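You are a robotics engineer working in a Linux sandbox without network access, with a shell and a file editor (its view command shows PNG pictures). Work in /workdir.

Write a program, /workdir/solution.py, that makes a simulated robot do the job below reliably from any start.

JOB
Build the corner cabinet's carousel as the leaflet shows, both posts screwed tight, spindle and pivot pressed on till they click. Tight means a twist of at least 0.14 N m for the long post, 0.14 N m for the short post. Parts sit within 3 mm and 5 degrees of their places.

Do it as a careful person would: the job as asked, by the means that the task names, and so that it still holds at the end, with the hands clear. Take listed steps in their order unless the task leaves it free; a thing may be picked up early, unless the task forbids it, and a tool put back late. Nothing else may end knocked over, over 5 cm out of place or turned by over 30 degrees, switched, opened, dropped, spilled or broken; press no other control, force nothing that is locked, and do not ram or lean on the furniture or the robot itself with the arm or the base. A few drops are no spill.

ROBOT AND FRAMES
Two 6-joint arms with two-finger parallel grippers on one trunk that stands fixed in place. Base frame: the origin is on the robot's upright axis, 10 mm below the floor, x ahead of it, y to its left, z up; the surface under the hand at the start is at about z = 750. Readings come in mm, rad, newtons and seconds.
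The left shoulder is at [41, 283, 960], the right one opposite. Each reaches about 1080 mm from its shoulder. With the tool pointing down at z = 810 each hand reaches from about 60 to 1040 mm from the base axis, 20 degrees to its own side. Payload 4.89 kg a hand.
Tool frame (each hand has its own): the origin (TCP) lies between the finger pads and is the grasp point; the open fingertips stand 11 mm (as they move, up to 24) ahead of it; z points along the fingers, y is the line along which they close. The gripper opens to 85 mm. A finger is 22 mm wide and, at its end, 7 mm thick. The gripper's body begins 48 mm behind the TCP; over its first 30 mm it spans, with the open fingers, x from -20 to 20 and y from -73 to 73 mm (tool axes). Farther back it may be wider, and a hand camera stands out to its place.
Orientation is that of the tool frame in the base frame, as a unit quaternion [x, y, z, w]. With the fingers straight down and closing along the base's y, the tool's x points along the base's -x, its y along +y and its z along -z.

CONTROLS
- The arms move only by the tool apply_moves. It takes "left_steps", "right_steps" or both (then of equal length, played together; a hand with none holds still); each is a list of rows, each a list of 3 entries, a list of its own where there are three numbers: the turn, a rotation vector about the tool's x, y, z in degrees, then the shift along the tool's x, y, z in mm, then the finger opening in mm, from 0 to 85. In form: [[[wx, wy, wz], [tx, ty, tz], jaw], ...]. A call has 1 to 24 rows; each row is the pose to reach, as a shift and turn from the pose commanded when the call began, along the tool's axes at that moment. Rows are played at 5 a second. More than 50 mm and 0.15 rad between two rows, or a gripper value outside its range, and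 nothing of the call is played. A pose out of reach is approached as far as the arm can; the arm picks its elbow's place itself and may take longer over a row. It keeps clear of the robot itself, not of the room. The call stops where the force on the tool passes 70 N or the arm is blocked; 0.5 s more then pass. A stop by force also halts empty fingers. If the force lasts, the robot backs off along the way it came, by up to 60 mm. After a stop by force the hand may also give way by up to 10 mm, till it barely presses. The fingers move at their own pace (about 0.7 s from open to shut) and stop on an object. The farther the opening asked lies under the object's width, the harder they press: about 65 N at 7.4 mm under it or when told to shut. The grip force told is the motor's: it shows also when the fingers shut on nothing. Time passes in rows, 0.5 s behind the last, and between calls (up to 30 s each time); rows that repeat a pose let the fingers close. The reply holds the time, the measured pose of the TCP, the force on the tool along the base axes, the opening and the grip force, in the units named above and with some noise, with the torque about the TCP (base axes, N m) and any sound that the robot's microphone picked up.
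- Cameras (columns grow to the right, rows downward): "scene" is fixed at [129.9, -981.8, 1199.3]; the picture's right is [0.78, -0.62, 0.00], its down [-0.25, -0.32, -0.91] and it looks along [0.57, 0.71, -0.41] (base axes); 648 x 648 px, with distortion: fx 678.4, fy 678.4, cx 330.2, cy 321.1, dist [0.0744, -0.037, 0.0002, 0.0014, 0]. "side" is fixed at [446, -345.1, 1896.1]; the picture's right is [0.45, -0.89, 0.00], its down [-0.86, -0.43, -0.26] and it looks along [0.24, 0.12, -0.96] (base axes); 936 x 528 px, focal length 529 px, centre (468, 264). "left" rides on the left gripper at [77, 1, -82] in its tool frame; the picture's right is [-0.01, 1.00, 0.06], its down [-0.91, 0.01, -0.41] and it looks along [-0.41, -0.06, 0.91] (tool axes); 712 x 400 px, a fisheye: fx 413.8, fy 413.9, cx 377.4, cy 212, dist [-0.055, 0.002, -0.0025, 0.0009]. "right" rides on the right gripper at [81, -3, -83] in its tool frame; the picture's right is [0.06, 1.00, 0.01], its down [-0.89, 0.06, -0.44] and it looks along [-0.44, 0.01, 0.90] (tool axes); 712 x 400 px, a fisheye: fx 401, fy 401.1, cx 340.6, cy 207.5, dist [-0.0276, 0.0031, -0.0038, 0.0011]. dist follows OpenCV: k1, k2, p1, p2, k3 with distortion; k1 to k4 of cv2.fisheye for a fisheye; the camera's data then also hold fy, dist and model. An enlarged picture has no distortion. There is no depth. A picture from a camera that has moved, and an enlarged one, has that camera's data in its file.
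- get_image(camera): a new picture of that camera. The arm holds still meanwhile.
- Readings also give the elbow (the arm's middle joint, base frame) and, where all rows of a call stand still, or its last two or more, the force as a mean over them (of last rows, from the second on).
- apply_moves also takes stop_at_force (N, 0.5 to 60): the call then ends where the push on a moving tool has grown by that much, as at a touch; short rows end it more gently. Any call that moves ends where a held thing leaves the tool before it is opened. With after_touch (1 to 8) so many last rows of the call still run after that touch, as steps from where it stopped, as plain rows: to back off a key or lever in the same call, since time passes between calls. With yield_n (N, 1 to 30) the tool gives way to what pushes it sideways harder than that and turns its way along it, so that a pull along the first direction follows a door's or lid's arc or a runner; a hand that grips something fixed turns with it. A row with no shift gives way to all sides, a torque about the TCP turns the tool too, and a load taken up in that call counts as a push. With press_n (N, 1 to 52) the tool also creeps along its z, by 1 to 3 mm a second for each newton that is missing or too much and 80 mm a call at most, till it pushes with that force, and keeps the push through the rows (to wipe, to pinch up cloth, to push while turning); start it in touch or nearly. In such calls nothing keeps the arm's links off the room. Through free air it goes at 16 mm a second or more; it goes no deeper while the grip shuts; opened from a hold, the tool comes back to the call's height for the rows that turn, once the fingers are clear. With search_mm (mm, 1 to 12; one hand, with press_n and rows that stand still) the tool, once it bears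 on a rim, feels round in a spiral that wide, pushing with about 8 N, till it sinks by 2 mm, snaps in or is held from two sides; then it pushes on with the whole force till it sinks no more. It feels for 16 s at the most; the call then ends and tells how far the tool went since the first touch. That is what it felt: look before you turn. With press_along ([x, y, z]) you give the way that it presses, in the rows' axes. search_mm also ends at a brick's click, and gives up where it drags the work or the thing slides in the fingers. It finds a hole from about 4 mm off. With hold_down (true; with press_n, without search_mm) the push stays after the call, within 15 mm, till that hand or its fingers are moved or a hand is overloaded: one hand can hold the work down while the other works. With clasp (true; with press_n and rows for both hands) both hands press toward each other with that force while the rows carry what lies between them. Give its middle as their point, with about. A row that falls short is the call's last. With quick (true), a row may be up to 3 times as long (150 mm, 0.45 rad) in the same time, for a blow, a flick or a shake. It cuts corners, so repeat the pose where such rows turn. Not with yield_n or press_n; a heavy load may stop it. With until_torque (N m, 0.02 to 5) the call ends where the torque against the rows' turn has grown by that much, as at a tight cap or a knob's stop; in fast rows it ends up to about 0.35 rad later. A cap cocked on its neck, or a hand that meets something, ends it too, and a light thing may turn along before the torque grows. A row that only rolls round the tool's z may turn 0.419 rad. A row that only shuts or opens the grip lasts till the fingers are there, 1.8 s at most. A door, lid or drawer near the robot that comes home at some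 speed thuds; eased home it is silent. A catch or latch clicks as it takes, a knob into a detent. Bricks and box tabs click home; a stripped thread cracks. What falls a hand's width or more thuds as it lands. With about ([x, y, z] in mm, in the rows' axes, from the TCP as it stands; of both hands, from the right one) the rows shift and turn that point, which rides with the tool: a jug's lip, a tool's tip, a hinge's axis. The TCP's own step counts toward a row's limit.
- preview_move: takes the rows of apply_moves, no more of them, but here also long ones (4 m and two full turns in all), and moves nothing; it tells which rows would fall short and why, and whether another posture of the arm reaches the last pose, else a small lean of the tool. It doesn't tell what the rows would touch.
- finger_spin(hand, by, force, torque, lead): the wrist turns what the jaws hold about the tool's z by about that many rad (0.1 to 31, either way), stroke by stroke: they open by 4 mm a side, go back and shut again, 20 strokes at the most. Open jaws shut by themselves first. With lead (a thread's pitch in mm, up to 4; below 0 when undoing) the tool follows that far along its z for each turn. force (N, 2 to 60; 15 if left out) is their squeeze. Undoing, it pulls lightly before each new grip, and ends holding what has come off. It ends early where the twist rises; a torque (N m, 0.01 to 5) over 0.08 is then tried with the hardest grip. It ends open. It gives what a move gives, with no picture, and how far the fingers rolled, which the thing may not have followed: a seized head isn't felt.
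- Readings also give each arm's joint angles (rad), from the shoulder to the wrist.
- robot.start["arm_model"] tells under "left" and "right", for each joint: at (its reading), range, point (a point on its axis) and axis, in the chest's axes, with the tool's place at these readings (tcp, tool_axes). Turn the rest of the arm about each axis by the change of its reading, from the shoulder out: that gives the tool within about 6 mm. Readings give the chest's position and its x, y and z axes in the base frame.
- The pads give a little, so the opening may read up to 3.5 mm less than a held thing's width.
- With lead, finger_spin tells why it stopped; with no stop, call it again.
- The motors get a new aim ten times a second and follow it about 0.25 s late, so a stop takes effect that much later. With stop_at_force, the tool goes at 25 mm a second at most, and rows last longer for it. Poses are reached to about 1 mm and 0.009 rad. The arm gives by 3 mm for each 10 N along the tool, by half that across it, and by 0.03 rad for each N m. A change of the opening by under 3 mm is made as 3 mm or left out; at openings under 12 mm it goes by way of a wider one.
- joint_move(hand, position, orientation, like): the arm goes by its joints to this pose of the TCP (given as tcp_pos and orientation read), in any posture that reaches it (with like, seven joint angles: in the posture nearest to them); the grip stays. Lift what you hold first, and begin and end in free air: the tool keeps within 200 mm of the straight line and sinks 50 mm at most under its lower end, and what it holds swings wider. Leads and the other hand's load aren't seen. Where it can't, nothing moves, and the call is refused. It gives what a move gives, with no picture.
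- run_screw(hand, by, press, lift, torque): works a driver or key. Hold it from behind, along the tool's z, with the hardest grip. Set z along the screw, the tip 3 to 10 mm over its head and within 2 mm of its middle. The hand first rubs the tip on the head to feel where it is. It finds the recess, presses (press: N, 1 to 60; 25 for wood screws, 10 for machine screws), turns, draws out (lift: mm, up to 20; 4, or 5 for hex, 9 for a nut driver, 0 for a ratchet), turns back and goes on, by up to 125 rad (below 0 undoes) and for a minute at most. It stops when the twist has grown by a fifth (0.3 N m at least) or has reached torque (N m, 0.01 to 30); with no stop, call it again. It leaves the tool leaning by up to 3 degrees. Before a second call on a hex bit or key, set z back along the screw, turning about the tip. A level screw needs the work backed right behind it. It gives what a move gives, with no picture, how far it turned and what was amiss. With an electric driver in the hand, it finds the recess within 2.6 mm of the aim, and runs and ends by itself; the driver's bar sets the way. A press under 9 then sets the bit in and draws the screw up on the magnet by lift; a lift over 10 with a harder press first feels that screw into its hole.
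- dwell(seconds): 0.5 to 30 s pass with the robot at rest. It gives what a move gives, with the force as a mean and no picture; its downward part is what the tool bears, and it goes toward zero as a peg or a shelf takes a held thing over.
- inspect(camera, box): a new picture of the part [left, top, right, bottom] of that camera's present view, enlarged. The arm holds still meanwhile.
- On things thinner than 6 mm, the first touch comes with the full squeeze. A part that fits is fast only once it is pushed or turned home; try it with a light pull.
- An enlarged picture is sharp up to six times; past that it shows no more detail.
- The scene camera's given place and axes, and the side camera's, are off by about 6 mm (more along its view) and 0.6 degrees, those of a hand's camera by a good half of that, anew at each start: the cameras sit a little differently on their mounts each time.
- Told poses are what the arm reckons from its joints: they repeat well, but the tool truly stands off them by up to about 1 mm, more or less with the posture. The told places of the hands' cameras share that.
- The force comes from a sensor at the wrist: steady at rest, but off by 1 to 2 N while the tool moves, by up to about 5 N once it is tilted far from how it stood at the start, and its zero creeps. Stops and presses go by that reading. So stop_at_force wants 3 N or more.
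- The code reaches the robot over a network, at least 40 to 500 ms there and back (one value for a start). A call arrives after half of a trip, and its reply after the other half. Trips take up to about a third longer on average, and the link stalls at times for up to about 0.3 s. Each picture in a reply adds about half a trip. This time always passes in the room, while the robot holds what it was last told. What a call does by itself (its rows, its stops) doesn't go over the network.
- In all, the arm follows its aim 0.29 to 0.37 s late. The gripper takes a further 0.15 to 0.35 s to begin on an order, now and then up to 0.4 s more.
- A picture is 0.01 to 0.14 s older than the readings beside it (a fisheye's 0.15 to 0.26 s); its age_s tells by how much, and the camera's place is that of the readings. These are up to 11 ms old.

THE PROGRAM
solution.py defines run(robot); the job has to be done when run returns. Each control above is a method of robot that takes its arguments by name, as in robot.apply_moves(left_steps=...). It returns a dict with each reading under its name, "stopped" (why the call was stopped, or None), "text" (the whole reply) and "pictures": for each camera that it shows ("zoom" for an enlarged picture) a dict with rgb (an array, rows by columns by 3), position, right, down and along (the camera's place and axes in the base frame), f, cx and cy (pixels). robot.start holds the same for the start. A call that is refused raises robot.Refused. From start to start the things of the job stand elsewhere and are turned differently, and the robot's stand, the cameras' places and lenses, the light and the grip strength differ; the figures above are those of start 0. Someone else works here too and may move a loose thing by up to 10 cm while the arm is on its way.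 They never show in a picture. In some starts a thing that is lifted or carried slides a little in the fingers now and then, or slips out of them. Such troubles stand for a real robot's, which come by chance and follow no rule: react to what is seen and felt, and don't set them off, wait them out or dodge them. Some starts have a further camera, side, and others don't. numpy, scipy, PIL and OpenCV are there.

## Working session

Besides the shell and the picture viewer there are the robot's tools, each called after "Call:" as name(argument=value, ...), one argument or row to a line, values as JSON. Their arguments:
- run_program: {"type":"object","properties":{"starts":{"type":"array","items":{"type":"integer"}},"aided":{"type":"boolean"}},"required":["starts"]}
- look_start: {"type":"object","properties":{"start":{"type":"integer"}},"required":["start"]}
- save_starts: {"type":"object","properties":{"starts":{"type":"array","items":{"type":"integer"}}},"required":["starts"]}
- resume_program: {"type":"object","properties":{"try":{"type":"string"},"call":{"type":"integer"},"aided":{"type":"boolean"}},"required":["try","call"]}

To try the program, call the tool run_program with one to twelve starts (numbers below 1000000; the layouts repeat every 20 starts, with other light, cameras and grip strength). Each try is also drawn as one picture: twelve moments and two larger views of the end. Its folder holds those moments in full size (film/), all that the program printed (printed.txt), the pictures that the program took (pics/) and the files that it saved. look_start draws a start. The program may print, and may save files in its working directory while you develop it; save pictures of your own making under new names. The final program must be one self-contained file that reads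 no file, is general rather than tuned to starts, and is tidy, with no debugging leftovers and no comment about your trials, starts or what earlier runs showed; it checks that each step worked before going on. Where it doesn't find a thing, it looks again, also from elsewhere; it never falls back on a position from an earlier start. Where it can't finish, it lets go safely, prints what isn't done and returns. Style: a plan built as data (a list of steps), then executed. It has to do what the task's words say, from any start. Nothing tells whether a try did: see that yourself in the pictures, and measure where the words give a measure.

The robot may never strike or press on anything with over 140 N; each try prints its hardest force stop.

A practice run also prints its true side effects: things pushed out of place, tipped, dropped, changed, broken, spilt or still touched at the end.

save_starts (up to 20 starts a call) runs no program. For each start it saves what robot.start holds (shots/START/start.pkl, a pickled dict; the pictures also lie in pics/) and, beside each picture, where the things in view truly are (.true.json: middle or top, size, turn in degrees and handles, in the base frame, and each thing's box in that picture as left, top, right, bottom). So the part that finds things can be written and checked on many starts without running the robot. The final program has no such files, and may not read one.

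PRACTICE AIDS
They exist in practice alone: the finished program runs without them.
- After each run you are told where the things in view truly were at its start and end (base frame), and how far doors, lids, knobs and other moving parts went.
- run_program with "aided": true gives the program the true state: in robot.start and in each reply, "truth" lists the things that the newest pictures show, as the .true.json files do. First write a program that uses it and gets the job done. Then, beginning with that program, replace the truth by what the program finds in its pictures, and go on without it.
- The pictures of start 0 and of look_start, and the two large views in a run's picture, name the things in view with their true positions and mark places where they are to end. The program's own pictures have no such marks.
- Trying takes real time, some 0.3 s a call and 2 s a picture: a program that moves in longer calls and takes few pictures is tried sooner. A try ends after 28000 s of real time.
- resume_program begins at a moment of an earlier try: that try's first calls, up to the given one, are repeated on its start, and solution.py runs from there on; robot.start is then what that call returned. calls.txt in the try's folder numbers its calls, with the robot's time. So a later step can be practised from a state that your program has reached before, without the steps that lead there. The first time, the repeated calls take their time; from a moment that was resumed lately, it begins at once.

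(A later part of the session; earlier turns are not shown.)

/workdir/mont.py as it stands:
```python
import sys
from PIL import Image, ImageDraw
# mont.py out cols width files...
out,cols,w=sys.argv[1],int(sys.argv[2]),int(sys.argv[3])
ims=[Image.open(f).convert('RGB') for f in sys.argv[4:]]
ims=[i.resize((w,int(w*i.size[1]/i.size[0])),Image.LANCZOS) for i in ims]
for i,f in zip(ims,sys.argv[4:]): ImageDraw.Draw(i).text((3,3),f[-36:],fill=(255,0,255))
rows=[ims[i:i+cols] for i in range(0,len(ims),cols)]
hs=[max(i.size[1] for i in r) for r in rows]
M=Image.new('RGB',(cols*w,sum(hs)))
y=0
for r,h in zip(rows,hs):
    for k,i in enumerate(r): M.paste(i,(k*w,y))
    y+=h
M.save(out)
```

```bash
cd /workdir && cat src/e_survey.py
```

```text
# ------------------------------------------------------------------ survey

STOCK = {"divider": 8, "lock ring": 2, "bearing": 2, "sleeve": 1, "pivot": 1,
         "long post": 1, "spindle": 1, "short post": 1}
SUNK = {"divider": 18, "sleeve": 18, "long post": 18, "short post": 17.5, "spindle": 16}  # into their trays
DECKS = {"tray": 22, "base": 18, "shelf": 3.2}  # what a part can lie on, and how high
OTHER_FACES = {"divider": (90,), "sleeve": (90,), "long post": (90,), "short post": (90,),
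               "spindle": (90,), "pivot": (68, 180)}  # tilts at which a part also rests
SURE, LIKELY = 0.62, 0.45  # support of a part that is certainly, or probably, there
PLAIN_SHELF = Shape(SHAPES["shelf"].tubes[:2], colour="pale", patches=SHAPES["shelf"].patches)
PLAIN_HUB = Shape(SHAPES["shelf"].tubes[:1])
HUB = shelf_shape(rim=False)


def overview(bench, arm, turn=0.0):
    """A picture of the whole bench from high up."""
    place = np.array([arm.shoulder[0] + 390, 0.6 * arm.shoulder[1], bench.level + 450])
    bench.travel(arm, Pose(place, attitude(turn, 10)), WIDEST)
    return arm.look(place + (100, 0, -450), 480)


def spot_shelves(bench):
    """Rough places of the two shelves, the left one first."""
    found = []
    for turn, arm in itertools.product((0, 25, -25), bench.arms):
        view = overview(bench, arm, turn)
        for scale in (0.91, 0.95, 0.99, 1.03, 1.07):
            model = Part(np.append(arm.aim.pos[:2], bench.level), np.eye(3), "shelf", PLAIN_SHELF, scale)
            found += hunt(view, model, 900, 3)
        found.sort(key=lambda pair: -pair[0])
        shelves = [part for support, part in found if support > 0.45]
        shelves = shelves[:1] + [part for part in shelves if length(part.pos - shelves[0].pos) > 250][:1]
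        if len(shelves) == 2 and arm is bench.arms[1]:
            return sorted(shelves, key=lambda part: -part.pos[1])
    raise Trouble("the shelves were not found")


def calibrate(bench, arm, rough):
    """Measure a shelf from many sides, and with it how camera and wrist truly sit."""
    sides = [(0, -15, 430), (0, 30, 240), (0, 0, 200), (-80, 0, 200), (-45, 30, 260), (-80, 0, 380),
             (80, 0, 380), (80, 0, 200), (45, 30, 260)]
    arm.set_error(np.zeros(8))
    views = []
    for turn, tilt, distance in sides:
        pose = arm.viewpoint(rough.top, arm.bearing(rough.top) + turn, tilt, distance)
        if bench.room(arm, pose) > 20 and bench.route(arm, pose):
            bench.travel(arm, pose)
            views.append(arm.look(rough.top, 170 if distance > 300 else 60))
            if len(views) == 1:
                rough = snap(views, rough, 120)
    if len(views) < 5:
        raise Trouble("too few views of a shelf")
    error, shelf = solve_camera(views, rough)
    views = [view.corrected(error) for view in views]
    if min(view.support(shelf) for view in views) < 0.55:
        raise Trouble("the views of a shelf don't agree")
    arm.set_error(error)
    arm.white = float(np.percentile(views[0].warmth(shelf.pos + level_grid(80, 10)), 30))
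    return shelf


def hub_pixel(view, rough):
    """Where the top of a shelf's hub is in the picture, whatever its distance."""
    hub = replace(rough, shape=PLAIN_HUB)
    hubs = [snap([view], hub.shifted(share * (hub.top - view.eye)), 30) for share in np.linspace(-0.18, 0.18, 13)]
    return view.project(max(hubs, key=lambda part: view.agreement(part, np.zeros((1, 3)), 0.5)[0]).top)


def solve_camera(views, rough):
    """The camera's error and the shelf, with its size, that make the views agree."""
    pixels = [hub_pixel(view, rough) for view in views]

    def hub_misfit(x):
        misfits = [view.corrected(x[:6]).project(rough.top + x[6:]) - pixel for view, pixel in zip(views, pixels)]
        return np.append(misfits, x[:6] / (4, 4, 6, 0.5, 0.5, 0.5))

    def resized(part, factor):
        return replace(part, pos=part.top + factor * (part.pos - part.top), scale=part.scale * factor)

    def likeness(part):
        return sum(view.corrected(error).agreement(part, np.zeros((1, 3)), 1.0)[0] for view in views)

    def solved(x):
        return error + x[:8], resized(shelf.moved(x[8:11], UP * x[11]), 1 + x[12] / 100)

    first = least_squares(hub_misfit, np.zeros(9), loss="soft_l1", f_scale=3).x
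    error, shelf = np.append(first[:6], (0, 0)), rough.shifted(first[6:])
    sigma = [3, 3, 3, 0.4, 0.4, 0.4, 0.2, 0.2, 5, 5, 5, 3, 2]
    for shape, swing, spread in ((HUB, 45, 0.08), (HUB, 3, 0.02), (SHAPES["shelf"], 3, 0.02)):
        shelf = replace(shelf, shape=shape)
        shelf = max((shelf.moved(turn=UP * yaw) for yaw in spaced(-swing, swing, 0.3 + swing / 50)), key=likeness)
        shelf = max((resized(shelf, 1 + change) for change in np.linspace(-spread, spread, 15)), key=likeness)
        error, shelf = solved(fit(lambda x: [(view.corrected(solved(x)[0]), solved(x)[1]) for view in views],
                                  sigma, (2, 1.5, 1, 0.6, 0.5)))
    return error, shelf


def resting_places(bench, kind, centre, reach, usual):
    """Each way in which a part can rest near centre: a model of it, and a test of where it can.

    The usual way is upright in a tray, or on the bench for what is too big for that.
    """
    decks = bench.of_kind(*DECKS)
    homes = bench.of_kind("tray") if kind in STOCK else [None]
    grounds = homes if usual or kind not in STOCK else [None, *decks]
    for ground, tilt in itertools.product(grounds, (0,) if usual else (0, *OTHER_FACES.get(kind, ()))):
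        if ground is not None and length((ground.pos - centre)[:2]) > reach + ground.radius / 2:
            continue
        height = bench.level if ground is None else ground.at(DECKS[ground.kind])[2]
        model = bench.model(kind, centre, rotation((tilt, 0, 0)), SUNK.get(kind, 0) if usual else 0)
        lowest = model.world(model.shape.skin)[:, 2].min() + model.sunk * model.scale

        def allowed(places, ground=ground, height=height):
            below = np.c_[places[:, :2], np.full(len(places), height - 1)]
            borne = True if ground is None else ground.distance(below) < 0
            return borne & np.all([(part.distance(places) > 2) & (part.distance(below + 3 * UP) > 0)
                                   for part in bench.parts], axis=0)

        yield model.shifted(np.append((centre - model.middle)[:2], height - lowest)), allowed


def rate(bench, views, part):
    """Fit a part to all the views that show it; gives how well they support it, and the part."""
    shares = [view.shows(part.marks).mean() for view in views]
    if max(shares) < 0.6 or any(other.distance(part.marks).min() < -2.5 for other in bench.parts):
        return 0.0, part
    views = [view for view, share in zip(views, shares) if share >= 0.6]
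    part = settle(views, part, rise=0.5, reaches=(1.5, 0.7))
    return backing(views, part) * min(1.0, max(shares) / 0.8), part


def take_stock(bench, views, kind, count):
    """Up to count more parts of a kind, as the views show them."""
    found = []
    for view in views:
        view.blockers = [solid for solid in view.blockers if solid.kind == "fingers"] + bench.parts
    for usual in (True, False):
        for view in views:
            for model, allowed in resting_places(bench, kind, view.point, view.radius, usual):
                hits = hunt(view, model, 1.3 * view.radius, count + 3, allowed)
                found += [rate(bench, views, part) for support, part in hits if support > 0.3]
        chosen = []
        for support, part in sorted(found, key=lambda pair: -pair[0]):
            if len(chosen) < count and all(other.distance(part.middle) > 18 for _, other in chosen):
                chosen.append((support, part))
        if kind not in STOCK or (len(chosen) == count and chosen[-1][0] > SURE):
            break
    return [part for support, part in chosen if support > LIKELY]


def survey(bench):
    """Calibrate both cameras and find everything on the bench."""
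    for arm, rough in zip(bench.arms, spot_shelves(bench)):
        bench.park(bench.other(arm))
        bench.loose.append(persist(calibrate, bench, arm, rough))
    left, right = bench.loose
    middle = (left.pos + right.pos) / 2
    bench.level, bench.scale = middle[2], (left.scale + right.scale) / 2
    bench.forward = heading(left.pos - right.pos) - 90
    ahead, leftward, _ = yawed(bench.forward).T
    views = []
    for arm, shelf in zip(bench.arms[::-1], (right, left)):
        bench.park(bench.other(arm))
        if not bench.built:
            bench.built += search(bench, "base", middle)
            leaflet = Part(middle + 470 * ahead + 130 * UP, rotation(-60 * leftward) @ yawed(bench.forward),
                           "leaflet", SHAPES["leaflet"])
            view = bench.glance(arm, middle + 400 * ahead + 80 * UP, 400, tilt=25)
            bench.fixtures.append(snap([view], leaflet, 160, 15))
        behind = (middle + 3 * shelf.pos) / 4 + 280 * ahead
        trays = take_stock(bench, [bench.glance(arm, behind, 300)], "tray", 1) or search(bench, "tray", behind)
        bench.fixtures += trays
        views += [bench.glance(arm, trays[0].world((0, along, 50)), 165, distance=400) for along in (-130, 0, 130)]
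    for kind, count in STOCK.items():
        bench.loose += take_stock(bench, views, kind, count)


def search(bench, kind, near):
    """Look for one more part of a kind, first round near and then all over the bench."""
    near = np.append(near[:2], bench.level + 30)
    spots = near + level_grid(660, 220) @ yawed(bench.forward).T
    spots = [spot for spot in spots if min(length(part.pos - spot) - part.radius for part in bench.parts) < 120]
    for spot in [near, *sorted(spots, key=lambda spot: length(spot - near))][:14]:
        arm = next(arm for arm in bench.arms_for(spot) if arm.load is None)
        with contextlib.suppress(Trouble):
            bench.park(bench.other(arm))
            views = [bench.glance(arm, spot, 200 if SHAPES[kind].radius < 100 else 290, turn, tilt)
                     for turn, tilt in ((-25, -10), (25, 10))]
            found = take_stock(bench, views, kind, 1)
            if found:
                return found
    raise Trouble(f"no {kind} was found")


def persist(action, *arguments, tries=3):
    """Repeat an action that runs into trouble."""
    for _ in range(tries - 1):
        with contextlib.suppress(Trouble):
            return action(*arguments)
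    return action(*arguments)
```

```bash
cd /workdir && cat src/g_steps.py dev/hooks.py
```

```text
# ------------------------------------------------------------------- steps

LEAD = 1.5  # of the posts' threads, in a turn


def seats_for(bench, step):
    """The step's part in its place, in every turn that will do."""
    foot = np.append(column(bench).pos[:2], bench.built[0].at(step.height)[2])
    if step.kind == "divider":
        shelf = mount_for(bench, step.kind)
        yaw = heading(shelf.rot[:, 0])
        slots = sorted((yawed(yaw + 90 * quarter) for quarter in range(4)), key=lambda slot: -slot[1, 0])
        slots = [(shelf.at(DECKS["shelf"]) + 80.5 * shelf.scale * slot[:, 0], slot) for slot in slots]
        foot, slot = next(pair for pair in slots if all(length(part.pos - pair[0]) > 30 for part in bench.built))
        return [bench.model(step.kind, foot, slot @ yawed(turn)) for turn in (0, 180)]
    turns = range(0, 360, 90 if step.kind == "shelf" else 15)
    return [bench.model(step.kind, foot, bench.built[0].rot @ yawed(turn)) for turn in turns]


def examine(bench, arm, part, reach=10):
    """Look closely at a part from two sides; gives its support, the part as found and the views."""
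    point = part.at(max(part.shape.height - 25, part.shape.height / 2)) if part.upright else part.middle
    views = bench.watch(arm, point, {"shelf": 150, "base": 110, "divider": 75}.get(part.kind, 60), part)
    return *pinpoint(views, part, reach, 6, 3 if len(views) > 1 else 0), views


def choose(bench, step):
    """A loose part for the step and the arm to bring it."""
    seats = seats_for(bench, step)
    if not [part for part in bench.loose if part.kind == step.kind]:
        bench.loose += search(bench, step.kind, seats[0].pos)
    leftward = (seats[0].pos - column(bench).pos)[1]

    def effort(pair):
        part, arm = pair
        wrong_side = step.kind == "divider" and leftward * arm.shoulder[1] < 0
        return (length(part.pos - arm.shoulder) + 400 * wrong_side + 500 * (arm is not bench.arms_for(part.pos)[0])
                + length(arm.aim.pos - seats[0].pos) / 4)

    pairs = itertools.product([part for part in bench.loose if part.kind == step.kind], bench.arms)
    for part, arm in sorted(pairs, key=effort):
        with bench.supposing_parked(bench.other(arm)):
            if plan_grasp(bench, arm, part, seats):
                return part, arm
    raise Trouble(f"no {step.kind} can be brought to its place")


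def pick(bench, arm, part, step):
    """Take the part up; gives the seat that it is to go to."""
    if step.kind == "shelf":  # once held, it hides the post
        support, found, _ = examine(bench, arm, column(bench))
        follow_mount(bench, column(bench), found, support)
    support, found, views = examine(bench, arm, part)
    if support < LIKELY:
        raise Missing(part)
    part.put(found)
    grasp = plan_grasp(bench, arm, part, seats_for(bench, step))
    if grasp is None:
        raise Trouble(f"the {part.kind} can't be grasped")
    arm.set_jaw(grasp.opening)
    bench.travel(arm, backed_off(grasp.pose))
    view = arm.look(views[0].point, views[0].radius, bench.besides(part))
    if pinpoint([view], part, 3)[0] < 0.35:
        raise Missing(part)
    stopped = arm.play(sweep(arm.aim, grasp.pose, 5), stop_at_force=6)
    if stopped:
        short = length(arm.pose.pos - grasp.pose.pos)
        arm.play([arm.aim.shifted(UP * 0.8) if short < 2.5 else backed_off(arm.aim)])
        if short >= 2.5:
            raise Missing(part)
    arm.set_jaw(0)
    if not -5 < arm.opening - GRIPS[part.kind].width * part.scale < 2.5:
        arm.set_jaw(grasp.opening)
        arm.play([backed_off(arm.aim)])
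        raise Missing(part)
    bench.loose.remove(part)
    arm.load = replace(part.carried(arm.pose, ORIGIN), sunk=0.0)
    lift = next((h for h in range(20, 240, 10) if not 0 > bench.room(arm, arm.aim.shifted(UP * h)) - 12 > -99), 40)
    arm.glide(sweep(arm.aim, arm.aim.shifted(UP * lift), 8))
    return grasp.seat


def follow_mount(bench, mount, found, support):
    """Move what is built so far to where its part mount was found."""
    if support < LIKELY:
        raise Missing(mount)
    was = copy.copy(mount)
    riders = bench.built[bench.built.index(mount):] if mount.shape.period else []
    for part in bench.built:
        part.put(part.carried(was, found) if part in riders else part.shifted(found.pos - was.pos))


def regard_load(arm):
    """Measure how the load lies in the fingers."""
    held = arm.held
    view = arm.look(held.at(min(held.shape.height / 2, 45)), min(held.radius, 55) + 8)
    view.blockers.pop()
    tool = arm.pose.rot
    sigma = [0.2, 0.7, 0.2, 0.5, 0.1, 0.5]
    if held.kind != "divider":  # which the camera sees edge on
        held, sigma = snap([view], held, 12, 14, tool[:, [2, 0, 1]]), [1, 0.7, 1, 0.3, 1, 0.3]
    x = fit(lambda x: [(view, held.moved(tool @ x[:3], tool @ x[3:]))], sigma)
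    held = held.moved(tool @ x[:3], tool @ x[3:])
    return view.support(held), held


def line_up(bench, arm, seat):
    """Bring the load over its seat and measure both; gives the seat as found."""
    mount = mount_for(bench, seat.kind)
    above = ORIGIN.carried(arm.load, seat).shifted(UP * (hover_height(bench, seat) + 18))
    if seat.kind == "shelf":
        bench.travel(arm, above)
    else:
        sides = [above.turned(UP * turn, mount.pos) for turn in (50, -50, 35, -35)]
        sides = [pose for pose in sides if bench.room(arm, pose) > 5]
        sides.sort(key=lambda pose: abs(arm.roll(pose) - arm.roll(arm.aim)) + abs(arm.roll(pose) - arm.roll(above)))
        point, radius = (mount.top - 12 * UP, 50) if seat.kind != "divider" else ((2 * seat.middle + mount.top) / 3, 100)
        views = []
        for pose in [*sides[:1], above]:
            bench.travel(arm, pose)
            views.append(arm.look(point, radius, bench.besides(mount)))
        support, found = pinpoint(views, mount, 15, 10, 1.5)
        was = copy.copy(mount)
        follow_mount(bench, mount, found, support)
        seat = seat.carried(was, found)
    support, held = regard_load(arm)
    if support > LIKELY:
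        arm.load = held.carried(arm.pose, ORIGIN)
    return seat


def lower(bench, arm, step, seat):
    """Let the load down into its seat, feeling round for the way in where it catches."""
    mount = mount_for(bench, seat.kind)
    home = ORIGIN.carried(arm.load, seat)
    mouth = mount.top[2] - seat.pos[2]
    rest = step.proud * bench.scale
    end, force, creep = (0.7, 4, 1.2) if seat.kind == "divider" else (min(rest, 4) - 4, 8, 1.5)
    arm.glide(sweep(arm.aim, home.shifted(UP * (mouth + 5)), 15))
    offsets = [np.zeros(3)] + [yawed(turn)[:, 0] * size for size in (1.1, 2.2) for turn in (0, 180, 60, 240, 120, 300)]
    for offset in offsets:
        heights = [arm.aim.pos[2] - home.pos[2]]
        while heights[-1] > end:
            slow = heights[-1] > mouth - 24 or heights[-1] < rest + 8
            heights.append(max(end, heights[-1] - (creep if slow else 5)))
        arm.play([home.shifted(offset + UP * height) for height in heights], stop_at_force=force)
        if arm.pose.pos[2] - home.pos[2] < rest + 2.5:
            return
        arm.play([arm.aim.shifted(UP * 2.5)])
    arm.play(sweep(arm.aim, home.shifted(UP * (mouth + HOVER)), 8))
    raise Trouble(f"the {seat.kind} doesn't go in")


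def let_go(bench, arm):
    """Open the fingers and back off; gives the part as it was left."""
    part, arm.load = arm.held, None
    arm.set_jaw(max(15, GRIPS[part.kind].width * part.scale + 8))
    arm.glide(sweep(arm.aim, backed_off(arm.aim), 14))
    return part


def twist(arm, turn, pace, **options):
    """Turn the tool clockwise about the vertical, following the thread; gives why it stopped."""
    start = arm.aim
    return arm.play([start.turned(-UP * angle, start.pos).shifted(-UP * LEAD * angle / 360)
                     for angle in spaced(0, turn, pace)[1:]], **options)


def wind_back(arm, height):
    """Take a new grip, at this height, with the wrist turned all the way back."""
    load, arm.load = arm.load, None
    arm.set_jaw(GRIPS[load.kind].width * load.scale + 9)
    start = Pose(np.append(arm.aim.pos[:2], height), attitude(angles(arm.aim)[0], 0))
    arm.glide([start.turned(UP * angle, start.pos) for angle in spaced(0, ROLL_LIMIT - 2 - arm.roll(start), 20)])
    arm.set_jaw(0)
    arm.load = load


def screw(bench, arm, seat):
    for _ in range(10):
        arm.play([arm.aim.shifted(-UP * 1.2)])
        if twist(arm, arm.roll(arm.aim) + ROLL_LIMIT - 2, 12, until_torque=0.09):
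            break
        wind_back(arm, arm.pose.pos[2])
    else:
        raise Trouble(f"the {seat.kind} doesn't get tight")


def press(bench, arm, seat):
    pass


def fit_part(bench, step):
    """Carry out one step of the plan."""
    part, arm = choose(bench, step)
    bench.park(bench.other(arm))
    seat = pick(bench, arm, part, step)
    seat = line_up(bench, arm, seat)
    lower(bench, arm, step, seat)
    if step.fasten:
        step.fasten(bench, arm, seat)
    let_go(bench, arm)
    bench.built.append(seat)
    support, found, _ = examine(bench, arm, seat)
    if seat.kind in COLUMN:
        follow_mount(bench, seat, found, support)
    elif support > LIKELY:
        seat.put(found)


@dataclass(frozen=True)
class Step:
    kind: str
    height: float  # of the part's foot over the bench, at nominal size
    fasten: object = None
    proud: float = 0.0  # how much higher it stands before it is fastened


def tier(height):
    """A shelf on its bearing, with four dividers and a lock ring."""
    return [Step("bearing", height), Step("shelf", height + 10),
            *(Step("divider", height + 13) for _ in range(4)), Step("lock ring", height + 50)]


PLAN = [
    Step("long post", 32, screw, 8),
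    *tier(32),
    Step("sleeve", 94),
    Step("short post", 202, screw, 10),
    *tier(194),
    Step("spindle", 270, press, 10),
    Step("pivot", 310, press, 8),
]


def run(robot):
    bench = Bench(robot)
    survey(bench)
    for step in PLAN:
        fit_part(bench, step)
# ---- dev hooks
import pickle, time, traceback
_LOG=open('log.txt','w',buffering=1); np.set_printoptions(suppress=True,precision=2,linewidth=220)
_S=dict(n=0,t=0,truth=[],views=[])
def log(*a): print(f"[{_S['n']} {_S['t']:.0f}]",*[round(float(x),2) if isinstance(x,(float,np.floating)) else x for x in a],file=_LOG)
_call=Arm.call
def call(self,name,**k):
    r=_call(self,name,**k); _S['n']+=1; _S['t']=r.get('t',_S['t'])
    if r.get('truth'): _S['truth']=r['truth']
    if name=='inspect': _S['pic']=r['pictures']['zoom']
    else:
        rows=k.get(self.side+'_steps',[]); o={a:b for a,b in k.items() if not a.endswith('steps')}
        extra=[l for l in r['text'].split('\n') if not l.startswith(('left_','right_','chest','t:')) and 'joints allow' not in l]
        log(' ',self.side[0],len(rows),o or '',self.pose.pos,angles(self.pose).round(1),'F',self.read('force'),'T',self.read('ft_torque'),'o',self.read('opening'),self.read('grip_force'),r['stopped'] or '',extra or '')
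    return r
Arm.call=call
_look=Arm.look
def look(self,*a,**k):
    v=_look(self,*a,**k); v.n=_S['n']; v.side=self.side; _S['view']=v
    _S['views'].append(dict(n=v.n,side=self.side,pose=(self.pose.pos,self.pose.rot),opening=self.opening,err=self.error,hinges=v.hinges,white=self.white,point=v.point,radius=v.radius,truth=_S['truth']))
    return v
Arm.look=look
def plain(p): return dict(kind=p.kind,pos=p.pos,rot=p.rot,scale=p.scale,sunk=p.sunk)
def dump(bench,name='state.pkl',views=True):
    pickle.dump(dict(level=bench.level,scale=bench.scale,forward=bench.forward,views=_S['views'] if views else [],n=_S['n'],
        **{k:[plain(p) for p in getattr(bench,k)] for k in('fixtures','loose','built')},
        arms=[dict(err=a.error,white=a.white) for a in bench.arms]),open(name,'wb'))
_NAMES={'shelf':'carousel shelf','base':'carousel base','divider':'shelf divider','bearing':'thrust bearing','lock ring':'lock ring','sleeve':'spacer sleeve'}
def vs_truth(p):
    T=[t for t in _S['truth'] if t['name']==_NAMES.get(p.kind)]
    if not T: return ''
    t=min(T,key=lambda t:length(t['centre']-p.middle))
    return f"err {(p.middle-t['centre']).round(1)} yaw {wrap(heading(p.rot[:,0])-t['yaw'],90) if p.shape.period else 0:.1f} tilt {t['tilt']}"
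_rate=rate; _take=take_stock
def rate(*a):
    x=_rate(*a); _S['rated'].append(x); return x
def take_stock(bench,views,kind,count):
    _S['rated']=A=[]; t=time.process_time(); f=_take(bench,views,kind,count)
    log('STOCK',kind,[round(a,2) for a,p in A if p in f],'next %.2f'%max([a for a,p in A if all(q.distance(p.middle)>18 for q in f)]+[0]),'%.0fs'%(time.process_time()-t),[(p.middle.round(),'up' if p.upright else 'LYING') for p in f[:2]] if count<3 else '')
    return f
_Trouble_init=Trouble.__init__
def _ti(self,*a): Exception.__init__(self,*a); log('TROUBLE',*a)
Trouble.__init__=_ti
import os
def _draw(view,part,tag):
    img=(255*(np.clip(view.rgb,0,255)/255)**.75).astype(np.uint8)
    for u in view.project(part.world(view.outline(part)[0])): cv2.circle(img,tuple((u*16).round().astype(int)),10,(255,0,255),-1,cv2.LINE_AA,4)
    cv2.imwrite(f'fit_{view.n:04d}_{tag}.jpg'.replace(' ','_'),img[...,::-1],[cv2.IMWRITE_JPEG_QUALITY,80])
def rel(a,b): return f"d {(a.pos-b.pos).round(1)} r {rotation_vector(a.rot@b.rot.T).round(1)}"
_pin=pinpoint
def pinpoint(views,part,*a):
    s,p=_pin(views,part,*a); log('PIN',p.kind,np.array([v.support(p) for v in views]),p.pos.round(1),rel(p,part),vs_truth(p))
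    for v in views: _draw(v,p,p.kind)
    return s,p
_reg=regard_load
def regard_load(arm):
    s,p=_reg(arm); log('HELD',p.kind,s,'tool',rel(p.carried(arm.pose,ORIGIN),arm.load),vs_truth(p)); _draw(_S['view'],p,'held'); return s,p
_fit_part=fit_part
def fit_part(bench,step):
    k=len(bench.built)-1; log('STEP',k,step.kind,'cpu %.0f'%time.process_time()); _S['bench']=bench; dump(bench,f'state_{k}.pkl',False)
    _fit_part(bench,step)
_pg=plan_grasp
def plan_grasp(bench,arm,part,seats):
    t=time.process_time(); g=_pg(bench,arm,part,seats)
    if g: q=ORIGIN.carried(part.carried(g.pose,ORIGIN),g.seat)
    if not g or sys._getframe(1).f_code.co_name!='choose': log('GRASP',arm.side,g and f'roll {arm.roll(g.pose):.0f} tilt {angles(g.pose)[1]:.0f} o {g.opening:.0f} -> roll {arm.roll(q):.0f} tilt {angles(q)[1]:.0f}','%.1fs'%(time.process_time()-t))
    return g
import sys
def restore(robot,st):
    b=Bench(robot); b.level,b.scale,b.forward=st['level'],st['scale'],st['forward']
    for k in('fixtures','loose','built'): setattr(b,k,[Part(p['pos'],p['rot'],p['kind'],SHAPES[p['kind']],p['scale'],p['sunk']) for p in st[k]])
    for a,d in zip(b.arms,st['arms']): a.set_error(d['err']); a.white=d['white']
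    _S['bench']=b; return b
_run=run
def run(robot):
    try: _run(robot)
    except Exception: log(traceback.format_exc()); print('failed')
    if 'bench' in _S: dump(_S['bench'])
```

```bash
cd /workdir && ls runs/010_start7 | head -50 && grep -n "STEP 0" runs/010_start7/log.txt
```

```text
calls.txt
film
film.png
fit_0063_long_post.jpg
fit_0065_long_post.jpg
fit_0068_long_post.jpg
fit_0073_base.jpg
fit_0075_base.jpg
fit_0076_held.jpg
fit_0113_long_post.jpg
fit_0115_long_post.jpg
fit_0118_bearing.jpg
fit_0120_bearing.jpg
fit_0123_bearing.jpg
fit_0128_long_post.jpg
fit_0130_long_post.jpg
fit_0131_held.jpg
log.txt
pics
printed.txt
solution.py
state.pkl
state_0.pkl
state_1.pkl
44:[61 142] STEP 0 long post cpu 70
```

```bash
cd /workdir && sed -n '/STEP 0/,$p' runs/010_start7/log.txt | cut -c1-230
```

```text
[61 142] STEP 0 long post cpu 70
[62 174]   l 4  [ 787.    214.62 1013.74] [-4.6 -0.2  0.1] F [ 0.   0.3 -0.3] T [-0.03  0.   -0.01] o 85.2 0.0  
[64 177]   l 6  [718.69 220.68 993.48] [-4.7 36.3  0. ] F [ 0.6 -0.4 -1.5] T [ 0.03 -0.05  0.07] o 85.2 0.0  
[65 177] PIN long post [0.87 0.67] [785.1 227.  740.1] d [0.1 0.3 0.3] r [0. 0. 0.] 
[65 177] GRASP left roll 5 tilt -0 o 36 -> roll 89 tilt 0 0.0s
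[66 180]   l 2  [718.89 220.58 993.78] [-4.7 36.2  0. ] F [ 0.3  0.  -1.4] T [-0.01 -0.08  0.04] o 36.5 0.0  
[67 182]   l 6  [784.92 226.4  938.64] [-0.3 -0.2  0. ] F [0.2 0.1 0.2] T [-0.01  0.02  0.01] o 36.5 0.2  
[68 182] PIN long post [0.81] [785.1 227.1 740.2] d [0.1 0.1 0.1] r [0. 0. 0.] 
[69 186]   l 8 {'stop_at_force': 6} [785.22 226.4  898.94] [-0.3 -0.1  0. ] F [ 0.2 -0.2  0.3] T [0.02 0.02 0.01] o 36.5 0.0  
[70 188]   l 2  [785.22 226.4  899.04] [-0.3 -0.1  0. ] F [0.4 0.2 0.5] T [-0.06  0.04  0.01] o 24.5 70.1  
[71 189]   l 4  [785.52 226.7  929.44] [-0.3 -0.1  0. ] F [ 0.5 -0.1 -2.3] T [ 0.05  0.07 -0.01] o 24.5 69.8  
[72 194]   l 21  [ 462.52 -171.06  973.75] [-6.3 -0.2 -0.3] F [ 0.5  0.7 -2.4] T [-0.09  0.07  0.  ] o 24.5 69.3  
[74 198]   l 8  [ 462.62 -171.06  973.54] [43.9 -0.1  0.1] F [ 0.4 -0.1 -1.3] T [ 0.01  0.06 -0.01] o 24.5 69.9  
[75 198] PIN base [0.91 0.9 ] [ 460.1 -169.8  735.8] d [-2.   0.4 -0.3] r [ 0.   0.  -6.8] err [-1.9  0.2 -1.4] yaw -6.8 tilt 0
[76 198] HELD long post 0.82 tool d [-1.8 -0.   8.7] r [-0.2 -1.  -0. ] 
[77 202]   l 2  [ 461.52 -169.07  954.66] [36.8 -1.1 -0.3] F [ 0.1  0.1 -1.8] T [-0.01  0.01  0.01] o 24.5 69.3  
[78 206]   l 14 {'stop_at_force': 8} [ 461.12 -168.57  934.96] [36.8 -1.  -0.5] F [ 0.7  0.3 -1.4] T [-0.01 -0.01 -0.01] o 24.5 69.4  
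[79 207]   l 1  [ 461.42 -168.67  934.06] [36.8 -0.9 -0. ] F [ 0.   0.2 -1.6] T [ 0.07 -0.12  0.  ] o 24.5 69.8  
[80 213]   l 21 {'until_torque': 0.09} [ 461.42 -168.56  933.11] [149.6  -1.1   0. ] F [-0.3  0.4  0.2] T [-0.01  0.   -0.01] o 24.5 69.8  
[81 215]   l 2  [ 461.32 -168.56  933.11] [149.6  -1.1   0. ] F [-0.1  0.1  0.2] T [-0.01  0.   -0.01] o 34.3 0.0  
[82 219]   l 18  [ 461.52 -168.66  933.14] [121.1   0.2   0. ] F [ 0.1 -0.5  0.6] T [0.08 0.02 0.  ] o 34.3 0.0  
[83 221]   l 2  [ 461.62 -168.56  933.34] [120.9   0.2   0. ] F [0.7 0.2 0.8] T [0.03 0.   0.02] o 24.7 69.4  
[84 222]   l 1  [ 461.62 -168.56  933.34] [120.9   0.2   0. ] F [0.2 0.  3. ] T [0.08 0.01 0.01] o 24.7 70.1  
[85 228]   l 24 {'until_torque': 0.09} [ 461.22 -168.86  932.04] [-163.8    0.3   -0. ] F [-0.3  0.2  2.9] T [ 0.04 -0.03  0.  ] o 24.7 69.5  
[86 229]   l 4 {'until_torque': 0.09} [ 461.22 -168.56  931.84] [148.9   0.2   0. ] F [ 0.2 -0.1  3.4] T [ 0.07 -0.01  0.01] o 24.7 69.7  
[87 231]   l 2  [ 461.12 -168.86  931.14] [148.8   0.2   0. ] F [ 0.3 -0.1 -0.1] T [0.03 0.04 0.  ] o 33.6 0.2  
[88 235]   l 18  [ 461.32 -168.76  932.14] [121.3   0.    0.1] F [ 0.1 -0.5  0. ] T [0.08 0.   0.  ] o 33.6 0.1  
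[89 237]   l 2  [ 461.32 -168.76  932.04] [121.3   0.    0.1] F [ 0.3 -0.3  0.2] T [0.07 0.02 0.01] o 24.7 69.3  
[90 238]   l 1  [ 461.32 -168.76  932.04] [121.3   0.    0.1] F [0.3 0.  2.8] T [0.07 0.06 0.01] o 24.7 69.7  
[91 244]   l 24 {'until_torque': 0.09} [ 461.52 -168.86  930.84] [-163.9    0.     0. ] F [0.2 0.3 3.3] T [-0.01  0.05  0.01] o 24.7 70.3  
[92 246]   l 4 {'until_torque': 0.09} [ 461.52 -168.76  930.64] [148.8   0.1   0.1] F [0.7 0.1 3. ] T [0.04 0.08 0.02] o 24.7 70.3  
[93 247]   l 2  [ 461.52 -168.96  929.24] [148.8   0.1   0.1] F [-0.2 -0.1  0.1] T [ 0.03 -0.03  0.01] o 33.6 0.1  
[94 252]   l 18  [ 461.52 -168.56  930.64] [120.9  -0.1  -0. ] F [-0.2  0.   0.3] T [ 0.   -0.01 -0.01] o 33.6 0.0  
[95 253]   l 2  [ 461.42 -168.66  930.74] [121.   -0.1  -0. ] F [-0.6 -0.5  0.3] T [ 0.    0.01 -0.01] o 24.7 69.2  
[96 254]   l 1  [ 461.42 -168.76  930.74] [121.   -0.1  -0. ] F [-0.6 -0.3  2.7] T [ 0.05 -0.02 -0.02] o 24.7 69.6  
[97 260]   l 24 {'until_torque': 0.09} [ 461.92 -168.96  929.74] [-163.6    0.    -0.1] F [-0.3  0.1  4.5] T [0.05 0.06 0.01] o 24.7 69.8  
[98 262]   l 4 {'until_torque': 0.09} [ 461.82 -168.96  929.54] [149.1   0.   -0. ] F [-0.7 -0.1  4.8] T [0.09 0.02 0.04] o 24.7 70.3  
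[99 264]   l 2  [ 461.82 -168.96  929.54] [149.1   0.   -0. ] F [ 0.1 -0.3  0.2] T [0.06 0.03 0.01] o 33.6 0.0  
[100 268]   l 18  [ 461.42 -168.86  929.94] [121.2   0.2   0. ] F [ 0.2  0.  -0.1] T [ 0.01  0.04 -0.01] o 33.6 0.1  
[101 270]   l 2  [ 461.62 -168.76  930.14] [121.    0.2   0. ] F [0.7 0.5 0.4] T [ 0.   -0.02  0.01] o 24.5 69.6  
[102 271]   l 1  [ 461.62 -168.76  930.04] [121.    0.2   0. ] F [0.  0.8 4.6] T [0.06 0.03 0.01] o 24.5 69.5  
[103 276]   l 24 {'until_torque': 0.09} [ 461.02 -168.86  928.74] [-163.3    0.2    0. ] F [0.7 0.3 4.7] T [0.22 0.33 0.02] o 24.5 69.7  
[104 278]   l 4 {'until_torque': 0.09} [ 461.12 -168.76  928.54] [149.3   0.1  -0. ] F [-0.1  1.1  4.4] T [0.05 0.05 0.  ] o 24.5 70.0  
[105 280]   l 2  [ 461.12 -168.76  928.54] [149.3   0.1  -0. ] F [ 0.1 -0.1  0.3] T [ 0.03  0.02 -0.01] o 34.3 0.1  
[106 284]   l 18  [ 461.32 -168.76  928.14] [121.   -0.1  -0. ] F [ 0.2  0.1 -0.2] T [-0.02  0.05 -0.01] o 34.3 0.1  
[107 286]   l 2  [ 461.42 -168.86  928.04] [120.8  -0.1  -0. ] F [0.4 0.2 0.1] T [-0.02  0.03 -0.03] o 24.5 70.0  
[108 287]   l 1  [ 461.42 -168.86  928.04] [120.9  -0.1  -0. ] F [0.2 0.5 2.8] T [-0.01  0.05 -0.02] o 24.5 69.5  
[109 292]   l 24 {'until_torque': 0.09} [ 461.52 -168.66  927.44] [-21.6  -0.1  -0.1] F [ 0.7 -0.2  1.1] T [ 0.01  0.07 -0.09] o 24.5 69.6 stopped in row 13 (left hand): the torque grew by the amount asked; the commanded pose is n
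[110 294]   l 2  [ 461.52 -168.66  927.44] [-21.2  -0.1  -0.1] F [ 0.4 -0.3  0.1] T [0.07 0.06 0.01] o 33.6 0.0  
[111 295]   l 3  [ 461.52 -168.96  967.14] [-21.2  -0.1  -0.1] F [-0.4 -0.1 -0.2] T [ 0.04 -0.05 -0.01] o 33.6 0.0  
[112 296]   l 3  [ 456.11 -180.53 1042.54] [-29.4  -0.1  -0.1] F [ 0.   0.  -0.1] T [ 0.02  0.02 -0.01] o 33.6 0.0  
[114 299]   l 6  [ 397.74 -147.46 1021.87] [-29.8  36.    0.2] F [ 0.1  0.3 -0.8] T [-0.07 -0.05  0.  ] o 33.6 0.1  
[115 299] PIN long post [0.83 0.7 ] [ 461.7 -169.1  767.8] d [1.6 0.7 0.2] r [ 0. -0. -0.] 
[115 299] STEP 1 bearing cpu 73
[116 306]   l 20  [ 388.84  524.79 1136.34] [40.2  0.1 -0.2] F [ 0.2 -0.4  0. ] T [ 0.07  0.02 -0.02] o 33.6 0.0  
[117 310]   r 16  [ 720.46 -433.79  874.75] [-13.8  -0.2   0. ] F [0.1 0.1 0.3] T [0.01 0.03 0.01] o 85.2 0.1  
[119 313]   r 6  [ 656.71 -418.48  852.62] [-13.6  36.1  -0.1] F [ 1.  -0.5 -1.5] T [0.   0.03 0.06] o 85.2 0.0  
[120 313] PIN bearing [0.91 0.93] [ 720.6 -443.3  758.6] d [-0.2 -0.2  0.5] r [0. 0. 0.] err [-0.4 -0.3 -0.4] yaw 0.0 tilt 0
[120 313] GRASP right roll 2 tilt 40 o 63 -> roll -24 tilt 40 0.6s
[121 316]   r 2  [ 656.81 -418.48  852.72] [-13.8  35.9  -0.1] F [ 0.8 -0.4 -1.4] T [0.   0.03 0.07] o 63.1 0.1  
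[122 318]   r 3  [ 687.8  -436.48  813.01] [-11.8  39.9   0. ] F [ 0.9  0.1 -1.8] T [-0.08 -0.04  0.01] o 63.1 0.0  
[123 318] PIN bearing [0.94] [ 720.2 -443.1  758.8] d [-0.4  0.3  0.1] r [ 0.  0. -0.] err [-0.8 -0.1 -0.3] yaw 0.0 tilt 0
[124 321]   r 8 {'stop_at_force': 6} [ 713.3  -441.18  782.21] [-11.9  39.7   0.1] F [ 0.4 -0.2 -1.6] T [-0.04 -0.05  0.05] o 63.1 0.0  
[125 323]   r 2  [ 712.8  -441.98  782.31] [-11.9  39.7   0.1] F [ 0.5  0.  -1.8] T [-0.06 -0.06  0.04] o 51.6 68.5  
[126 325]   r 3  [ 713.3  -441.58  802.61] [-11.9  39.9   0.1] F [ 0.5 -0.2 -2.1] T [-0.02 -0.04  0.02] o 51.6 67.9  
[127 330]   r 21  [ 455.44 -172.85 1007.46] [30.4 39.6 -0.3] F [ 1.6 -0.1 -3.2] T [0.12 0.01 0.08] o 51.6 68.0  
[129 333]   r 6  [ 454.23 -168.32 1008.28] [-5.  39.7  0.5] F [ 1.2 -0.2 -3.1] T [-0.02 -0.03  0.03] o 51.6 68.0  
[130 333] PIN long post [0.68 0.68] [ 462.6 -168.7  769. ] d [0.9 0.4 1.2] r [ 0. -0. -0.] 
[131 333] HELD bearing 0.97 tool d [-0.2 -0.5  0.5] r [-0.   0.1  0. ] err [ 0.6 -0.1  0.2] yaw 0.0 tilt 0
[132 336]   r 2  [ 454.32 -168.12  982.78] [-4.4 40.  -0.4] F [ 0.7 -0.2 -2.1] T [-0.03 -0.03  0.06] o 51.6 68.7  
[133 342]   r 24 {'stop_at_force': 8} [ 454.22 -167.72  937.58] [-4.4 40.  -0.4] F [ 1.3 -0.5 -2.3] T [-0.03  0.    0.04] o 51.6 68.1  
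[134 347]   r 24 {'stop_at_force': 8} [ 454.22 -167.52  817.88] [-4.4 40.  -0.4] F [ 0.5 -0.1 -2.4] T [-0.02 -0.07  0.02] o 51.6 68.2  
[135 350]   r 10 {'stop_at_force': 8} [ 454.52 -167.42  792.28] [-4.7 40.   0.1] F [ 0.2 -0.3 -0.7] T [-0.04 -0.05  0.04] o 51.6 68.3 stopped in row 10 (right hand): the force on the tool changed by as much as was asked; the comma
[136 352]   r 2  [ 454.52 -167.42  792.28] [-4.7 40.   0.1] F [ 0.6 -0.2 -1.4] T [-0.01 -0.03  0.04] o 60.0 0.0  
[137 353]   r 3  [ 428.33 -165.52  823.29] [-4.7 40.1  0.1] F [ 1.4 -0.1 -2.4] T [-0.02 -0.01  0.  ] o 60.0 0.1  
[137 353] TROUBLE no clear way for the right arm
[137 353] Traceback (most recent call last):
  File "solution.py", line 1576, in run
    try: _run(robot)
         ~~~~^^^^^^^
  File "solution.py", line 1498, in run
    fit_part(bench, step)
    ~~~~~~~~^^^^^^^^^^^^^
  File "solution.py", line 1561, in fit_part
    _fit_part(bench,step)
    ~~~~~~~~~^^^^^^^^^^^^
  File "solution.py", line 1462, in fit_part
    support, found, _ = examine(bench, arm, seat)
                        ~~~~~~~^^^^^^^^^^^^^^^^^^
  File "solution.py", line 1281, in examine
    views = bench.watch(arm, point, {"shelf": 150, "base": 110, "divider": 75}.get(part.kind, 60), part)
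  File "solution.py", line 920, in watch
    self.travel(arm, pose)
    ~~~~~~~~~~~^^^^^^^^^^^
  File "solution.py", line 862, in travel
    raise Trouble(f"no clear way for the {arm.side} arm")
<run_path>.Trouble: no clear way for the right arm
```

```bash
cd /workdir && python3 mont.py pics/a.png 3 500 runs/010_start7/fit_0076_held.jpg runs/010_start7/fit_0075_base.jpg runs/010_start7/fit_0073_base.jpg runs/010_start7/fit_0128_long_post.jpg runs/010_start7/fit_0130_long_post.jpg runs/010_start7/fit_0131_held.jpg
```

```text
(no output)
```

View /workdir/pics/a.png

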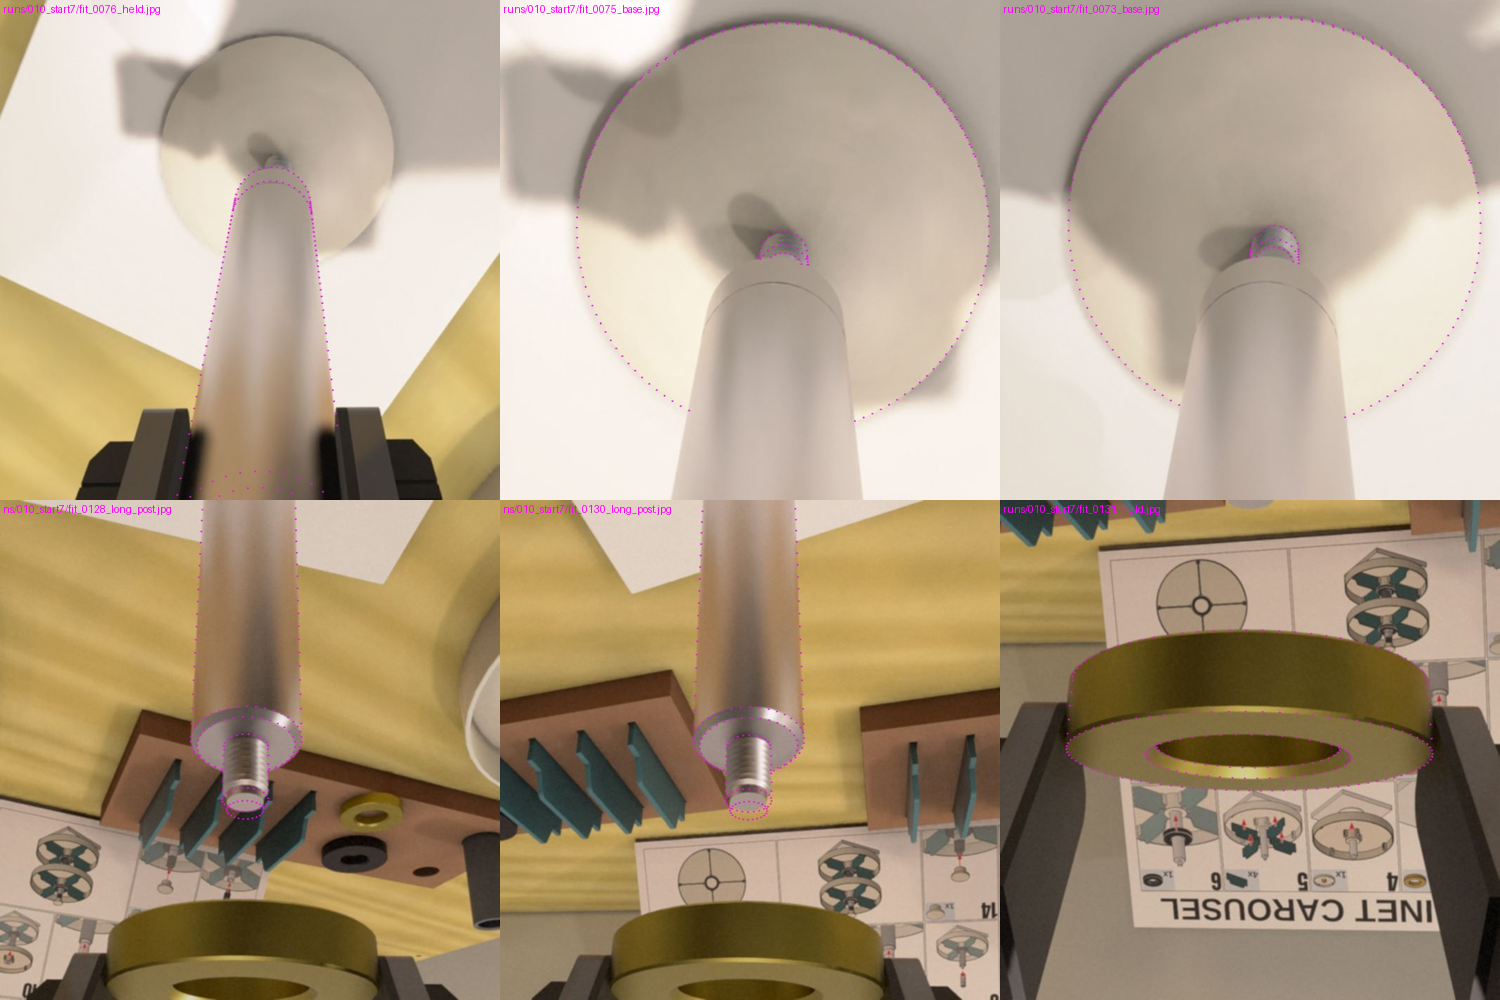

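```bash
cd /workdir && cat dev/lib.py && cat build.py lg.sh
```

```text
import glob,pickle,sys,time,json,os
_s=''.join(open(f).read() for f in sorted(glob.glob('/workdir/src/*.py')))
open('/tmp/all.py','w').write(_s)
exec(compile(_s,'/tmp/all.py','exec'))
np.set_printoptions(suppress=True,precision=2,linewidth=200)
def draw(img,view,part,col,txt=''):
    P,_=view.outline(part)
    for u in view.project(part.world(P)): cv2.circle(img,tuple((u*16).round().astype(int)),8,col,-1,cv2.LINE_AA,4)
    if txt: cv2.putText(img,txt,tuple(np.clip(view.project(part.top),-999,999).astype(int)+[8,0]),0,.4,col,1,cv2.LINE_AA)
def onz(v,uv,z):
    d=v.rot@np.r_[(np.array(uv)-v.centre)/v.focal,1]; return v.eye+d*(z-v.eye[2])/d[2]
def montage(ims,cols,name='pics/a.png',w=None):
    if w: ims=[cv2.resize(i,(w,i.shape[0]*w//i.shape[1]),interpolation=cv2.INTER_AREA) for i in ims]
    while len(ims)%cols: ims=ims+[ims[0]*0]
    cv2.imwrite('/workdir/'+name,np.vstack([np.hstack(ims[i:i+cols]) for i in range(0,len(ims),cols)])[...,::-1])
class Run:
    def __init__(s,name):
        s.dir='/workdir/runs/'+name; s.st=pickle.load(open(s.dir+'/state.pkl','rb'))
        s.files=sorted(glob.glob(s.dir+'/pics/*_zoom.png'),key=lambda f:int(os.path.basename(f).split('_')[0])); s.meta=s.st['views']
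        s.level,s.scale=s.st['level'],s.st['scale']
        s.parts=[mk(p) for k in('fixtures','loose','built') for p in s.st[k]]
    def view(s,i,blockers=()):
        m=s.meta[i]; pic=json.load(open(s.files[i][:-3]+'json')); pic['rgb']=cv2.imread(s.files[i])[...,::-1].copy()
        f=Part(m['pose'][0],m['pose'][1],'fingers',fingers(round(m['opening'])))
        white=s.st['arms'][m['side']=='right']['white']
        v=View(pic,[f,*blockers],white,m.get('point'),m.get('radius'),m.get('hinges') or s.arm(m['side']).hinges(Pose(*m['pose']))).corrected(s.st['arms'][m['side']=='right']['err']); v.img=pic['rgb']; v.meta=m; return v
    def arm(s,side):
        if not hasattr(s,'b'): s.b=fake_bench(s)
        return s.b.arms[side=='right']
    def model(s,kind,pos,rot=np.eye(3),sunk=0): return Part(np.array(pos,float),rot,kind,SHAPES[kind],s.scale,sunk)
def mk(p): return Part(p['pos'],p['rot'],p['kind'],SHAPES[p['kind']],p['scale'],p['sunk'])
class Bent(Part):
    """part whose radii / heights (and for ribs |u|,|v|) can be perturbed: d = {(axis,value):delta}"""
    d={}
    def world(s,P):
        P=np.array(P,float)
        if P.ndim==2 and s.d:
            Q=P.copy(); r=length(P[:,:2]); a=np.abs(P[:,:2]); big=a.argmax(1); i=np.arange(len(P))
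            for (ax,val),dv in s.d.items():
                if ax=='r': m=abs(r-val)<.004; Q[m,:2]+=P[m,:2]/val*dv
                if ax=='z': Q[abs(P[:,2]-val)<.004,2]+=dv
                if ax in 'uv':
                    c=big if ax=='u' else 1-big; m=abs(a[i,c]-val)<1e-6; Q[i[m],c[m]]+=np.sign(P[i[m],c[m]])*dv
                if ax in 'xy':
                    c='xy'.index(ax); m=abs(a[:,c]-val)<1e-6; Q[m,c]+=np.sign(P[m,c])*dv
            P=Q
        return Part.world(s,P)
def bent(p,keys,x):
    b=Bent(p.pos,p.rot,p.kind,p.shape,p.scale,p.sunk); b.d=dict(zip(keys,x)); return b
def true_scale(n):
    from tr import truth
    T=truth(n%20); a=[t['size'][0] for t in T if t['name']=='carousel shelf'][0]; b=[t['size'][0] for t in T if t['name']=='carousel base'][0]
    return (max((a-.5)/280,(b-.5)/200)+min((a+.5)/280,(b+.5)/200))/2

def fake_bench(r):
    class R: start=pickle.load(open('/workdir/shots/%d/start.pkl'%(int(r.dir.split('start')[1].split('_')[0])%20),'rb'))
    b=Bench(R); b.level,b.scale,b.forward=r.level,r.scale,r.st['forward']
    for k in('fixtures','loose','built'): setattr(b,k,[mk(p) for p in r.st[k]])
    return b
import sys,glob
s=''.join(open(f).read() for f in sorted(glob.glob('src/*.py')))
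for extra in sys.argv[1:]: s+='\n\n'+open(f'dev/{extra}.py').read()
compile(s,'solution.py','exec')
open('solution.py','w').write(s); print(len(s.splitlines()),'lines')
#!/bin/bash
# lg.sh rundir-glob : log without move lines
for d in runs/$1*; do echo "== $d"; grep -v "^\[[0-9 ]*\]   [lr] " $d/log.txt | sed 's/array//g' | cut -c1-${2:-170}; done
```

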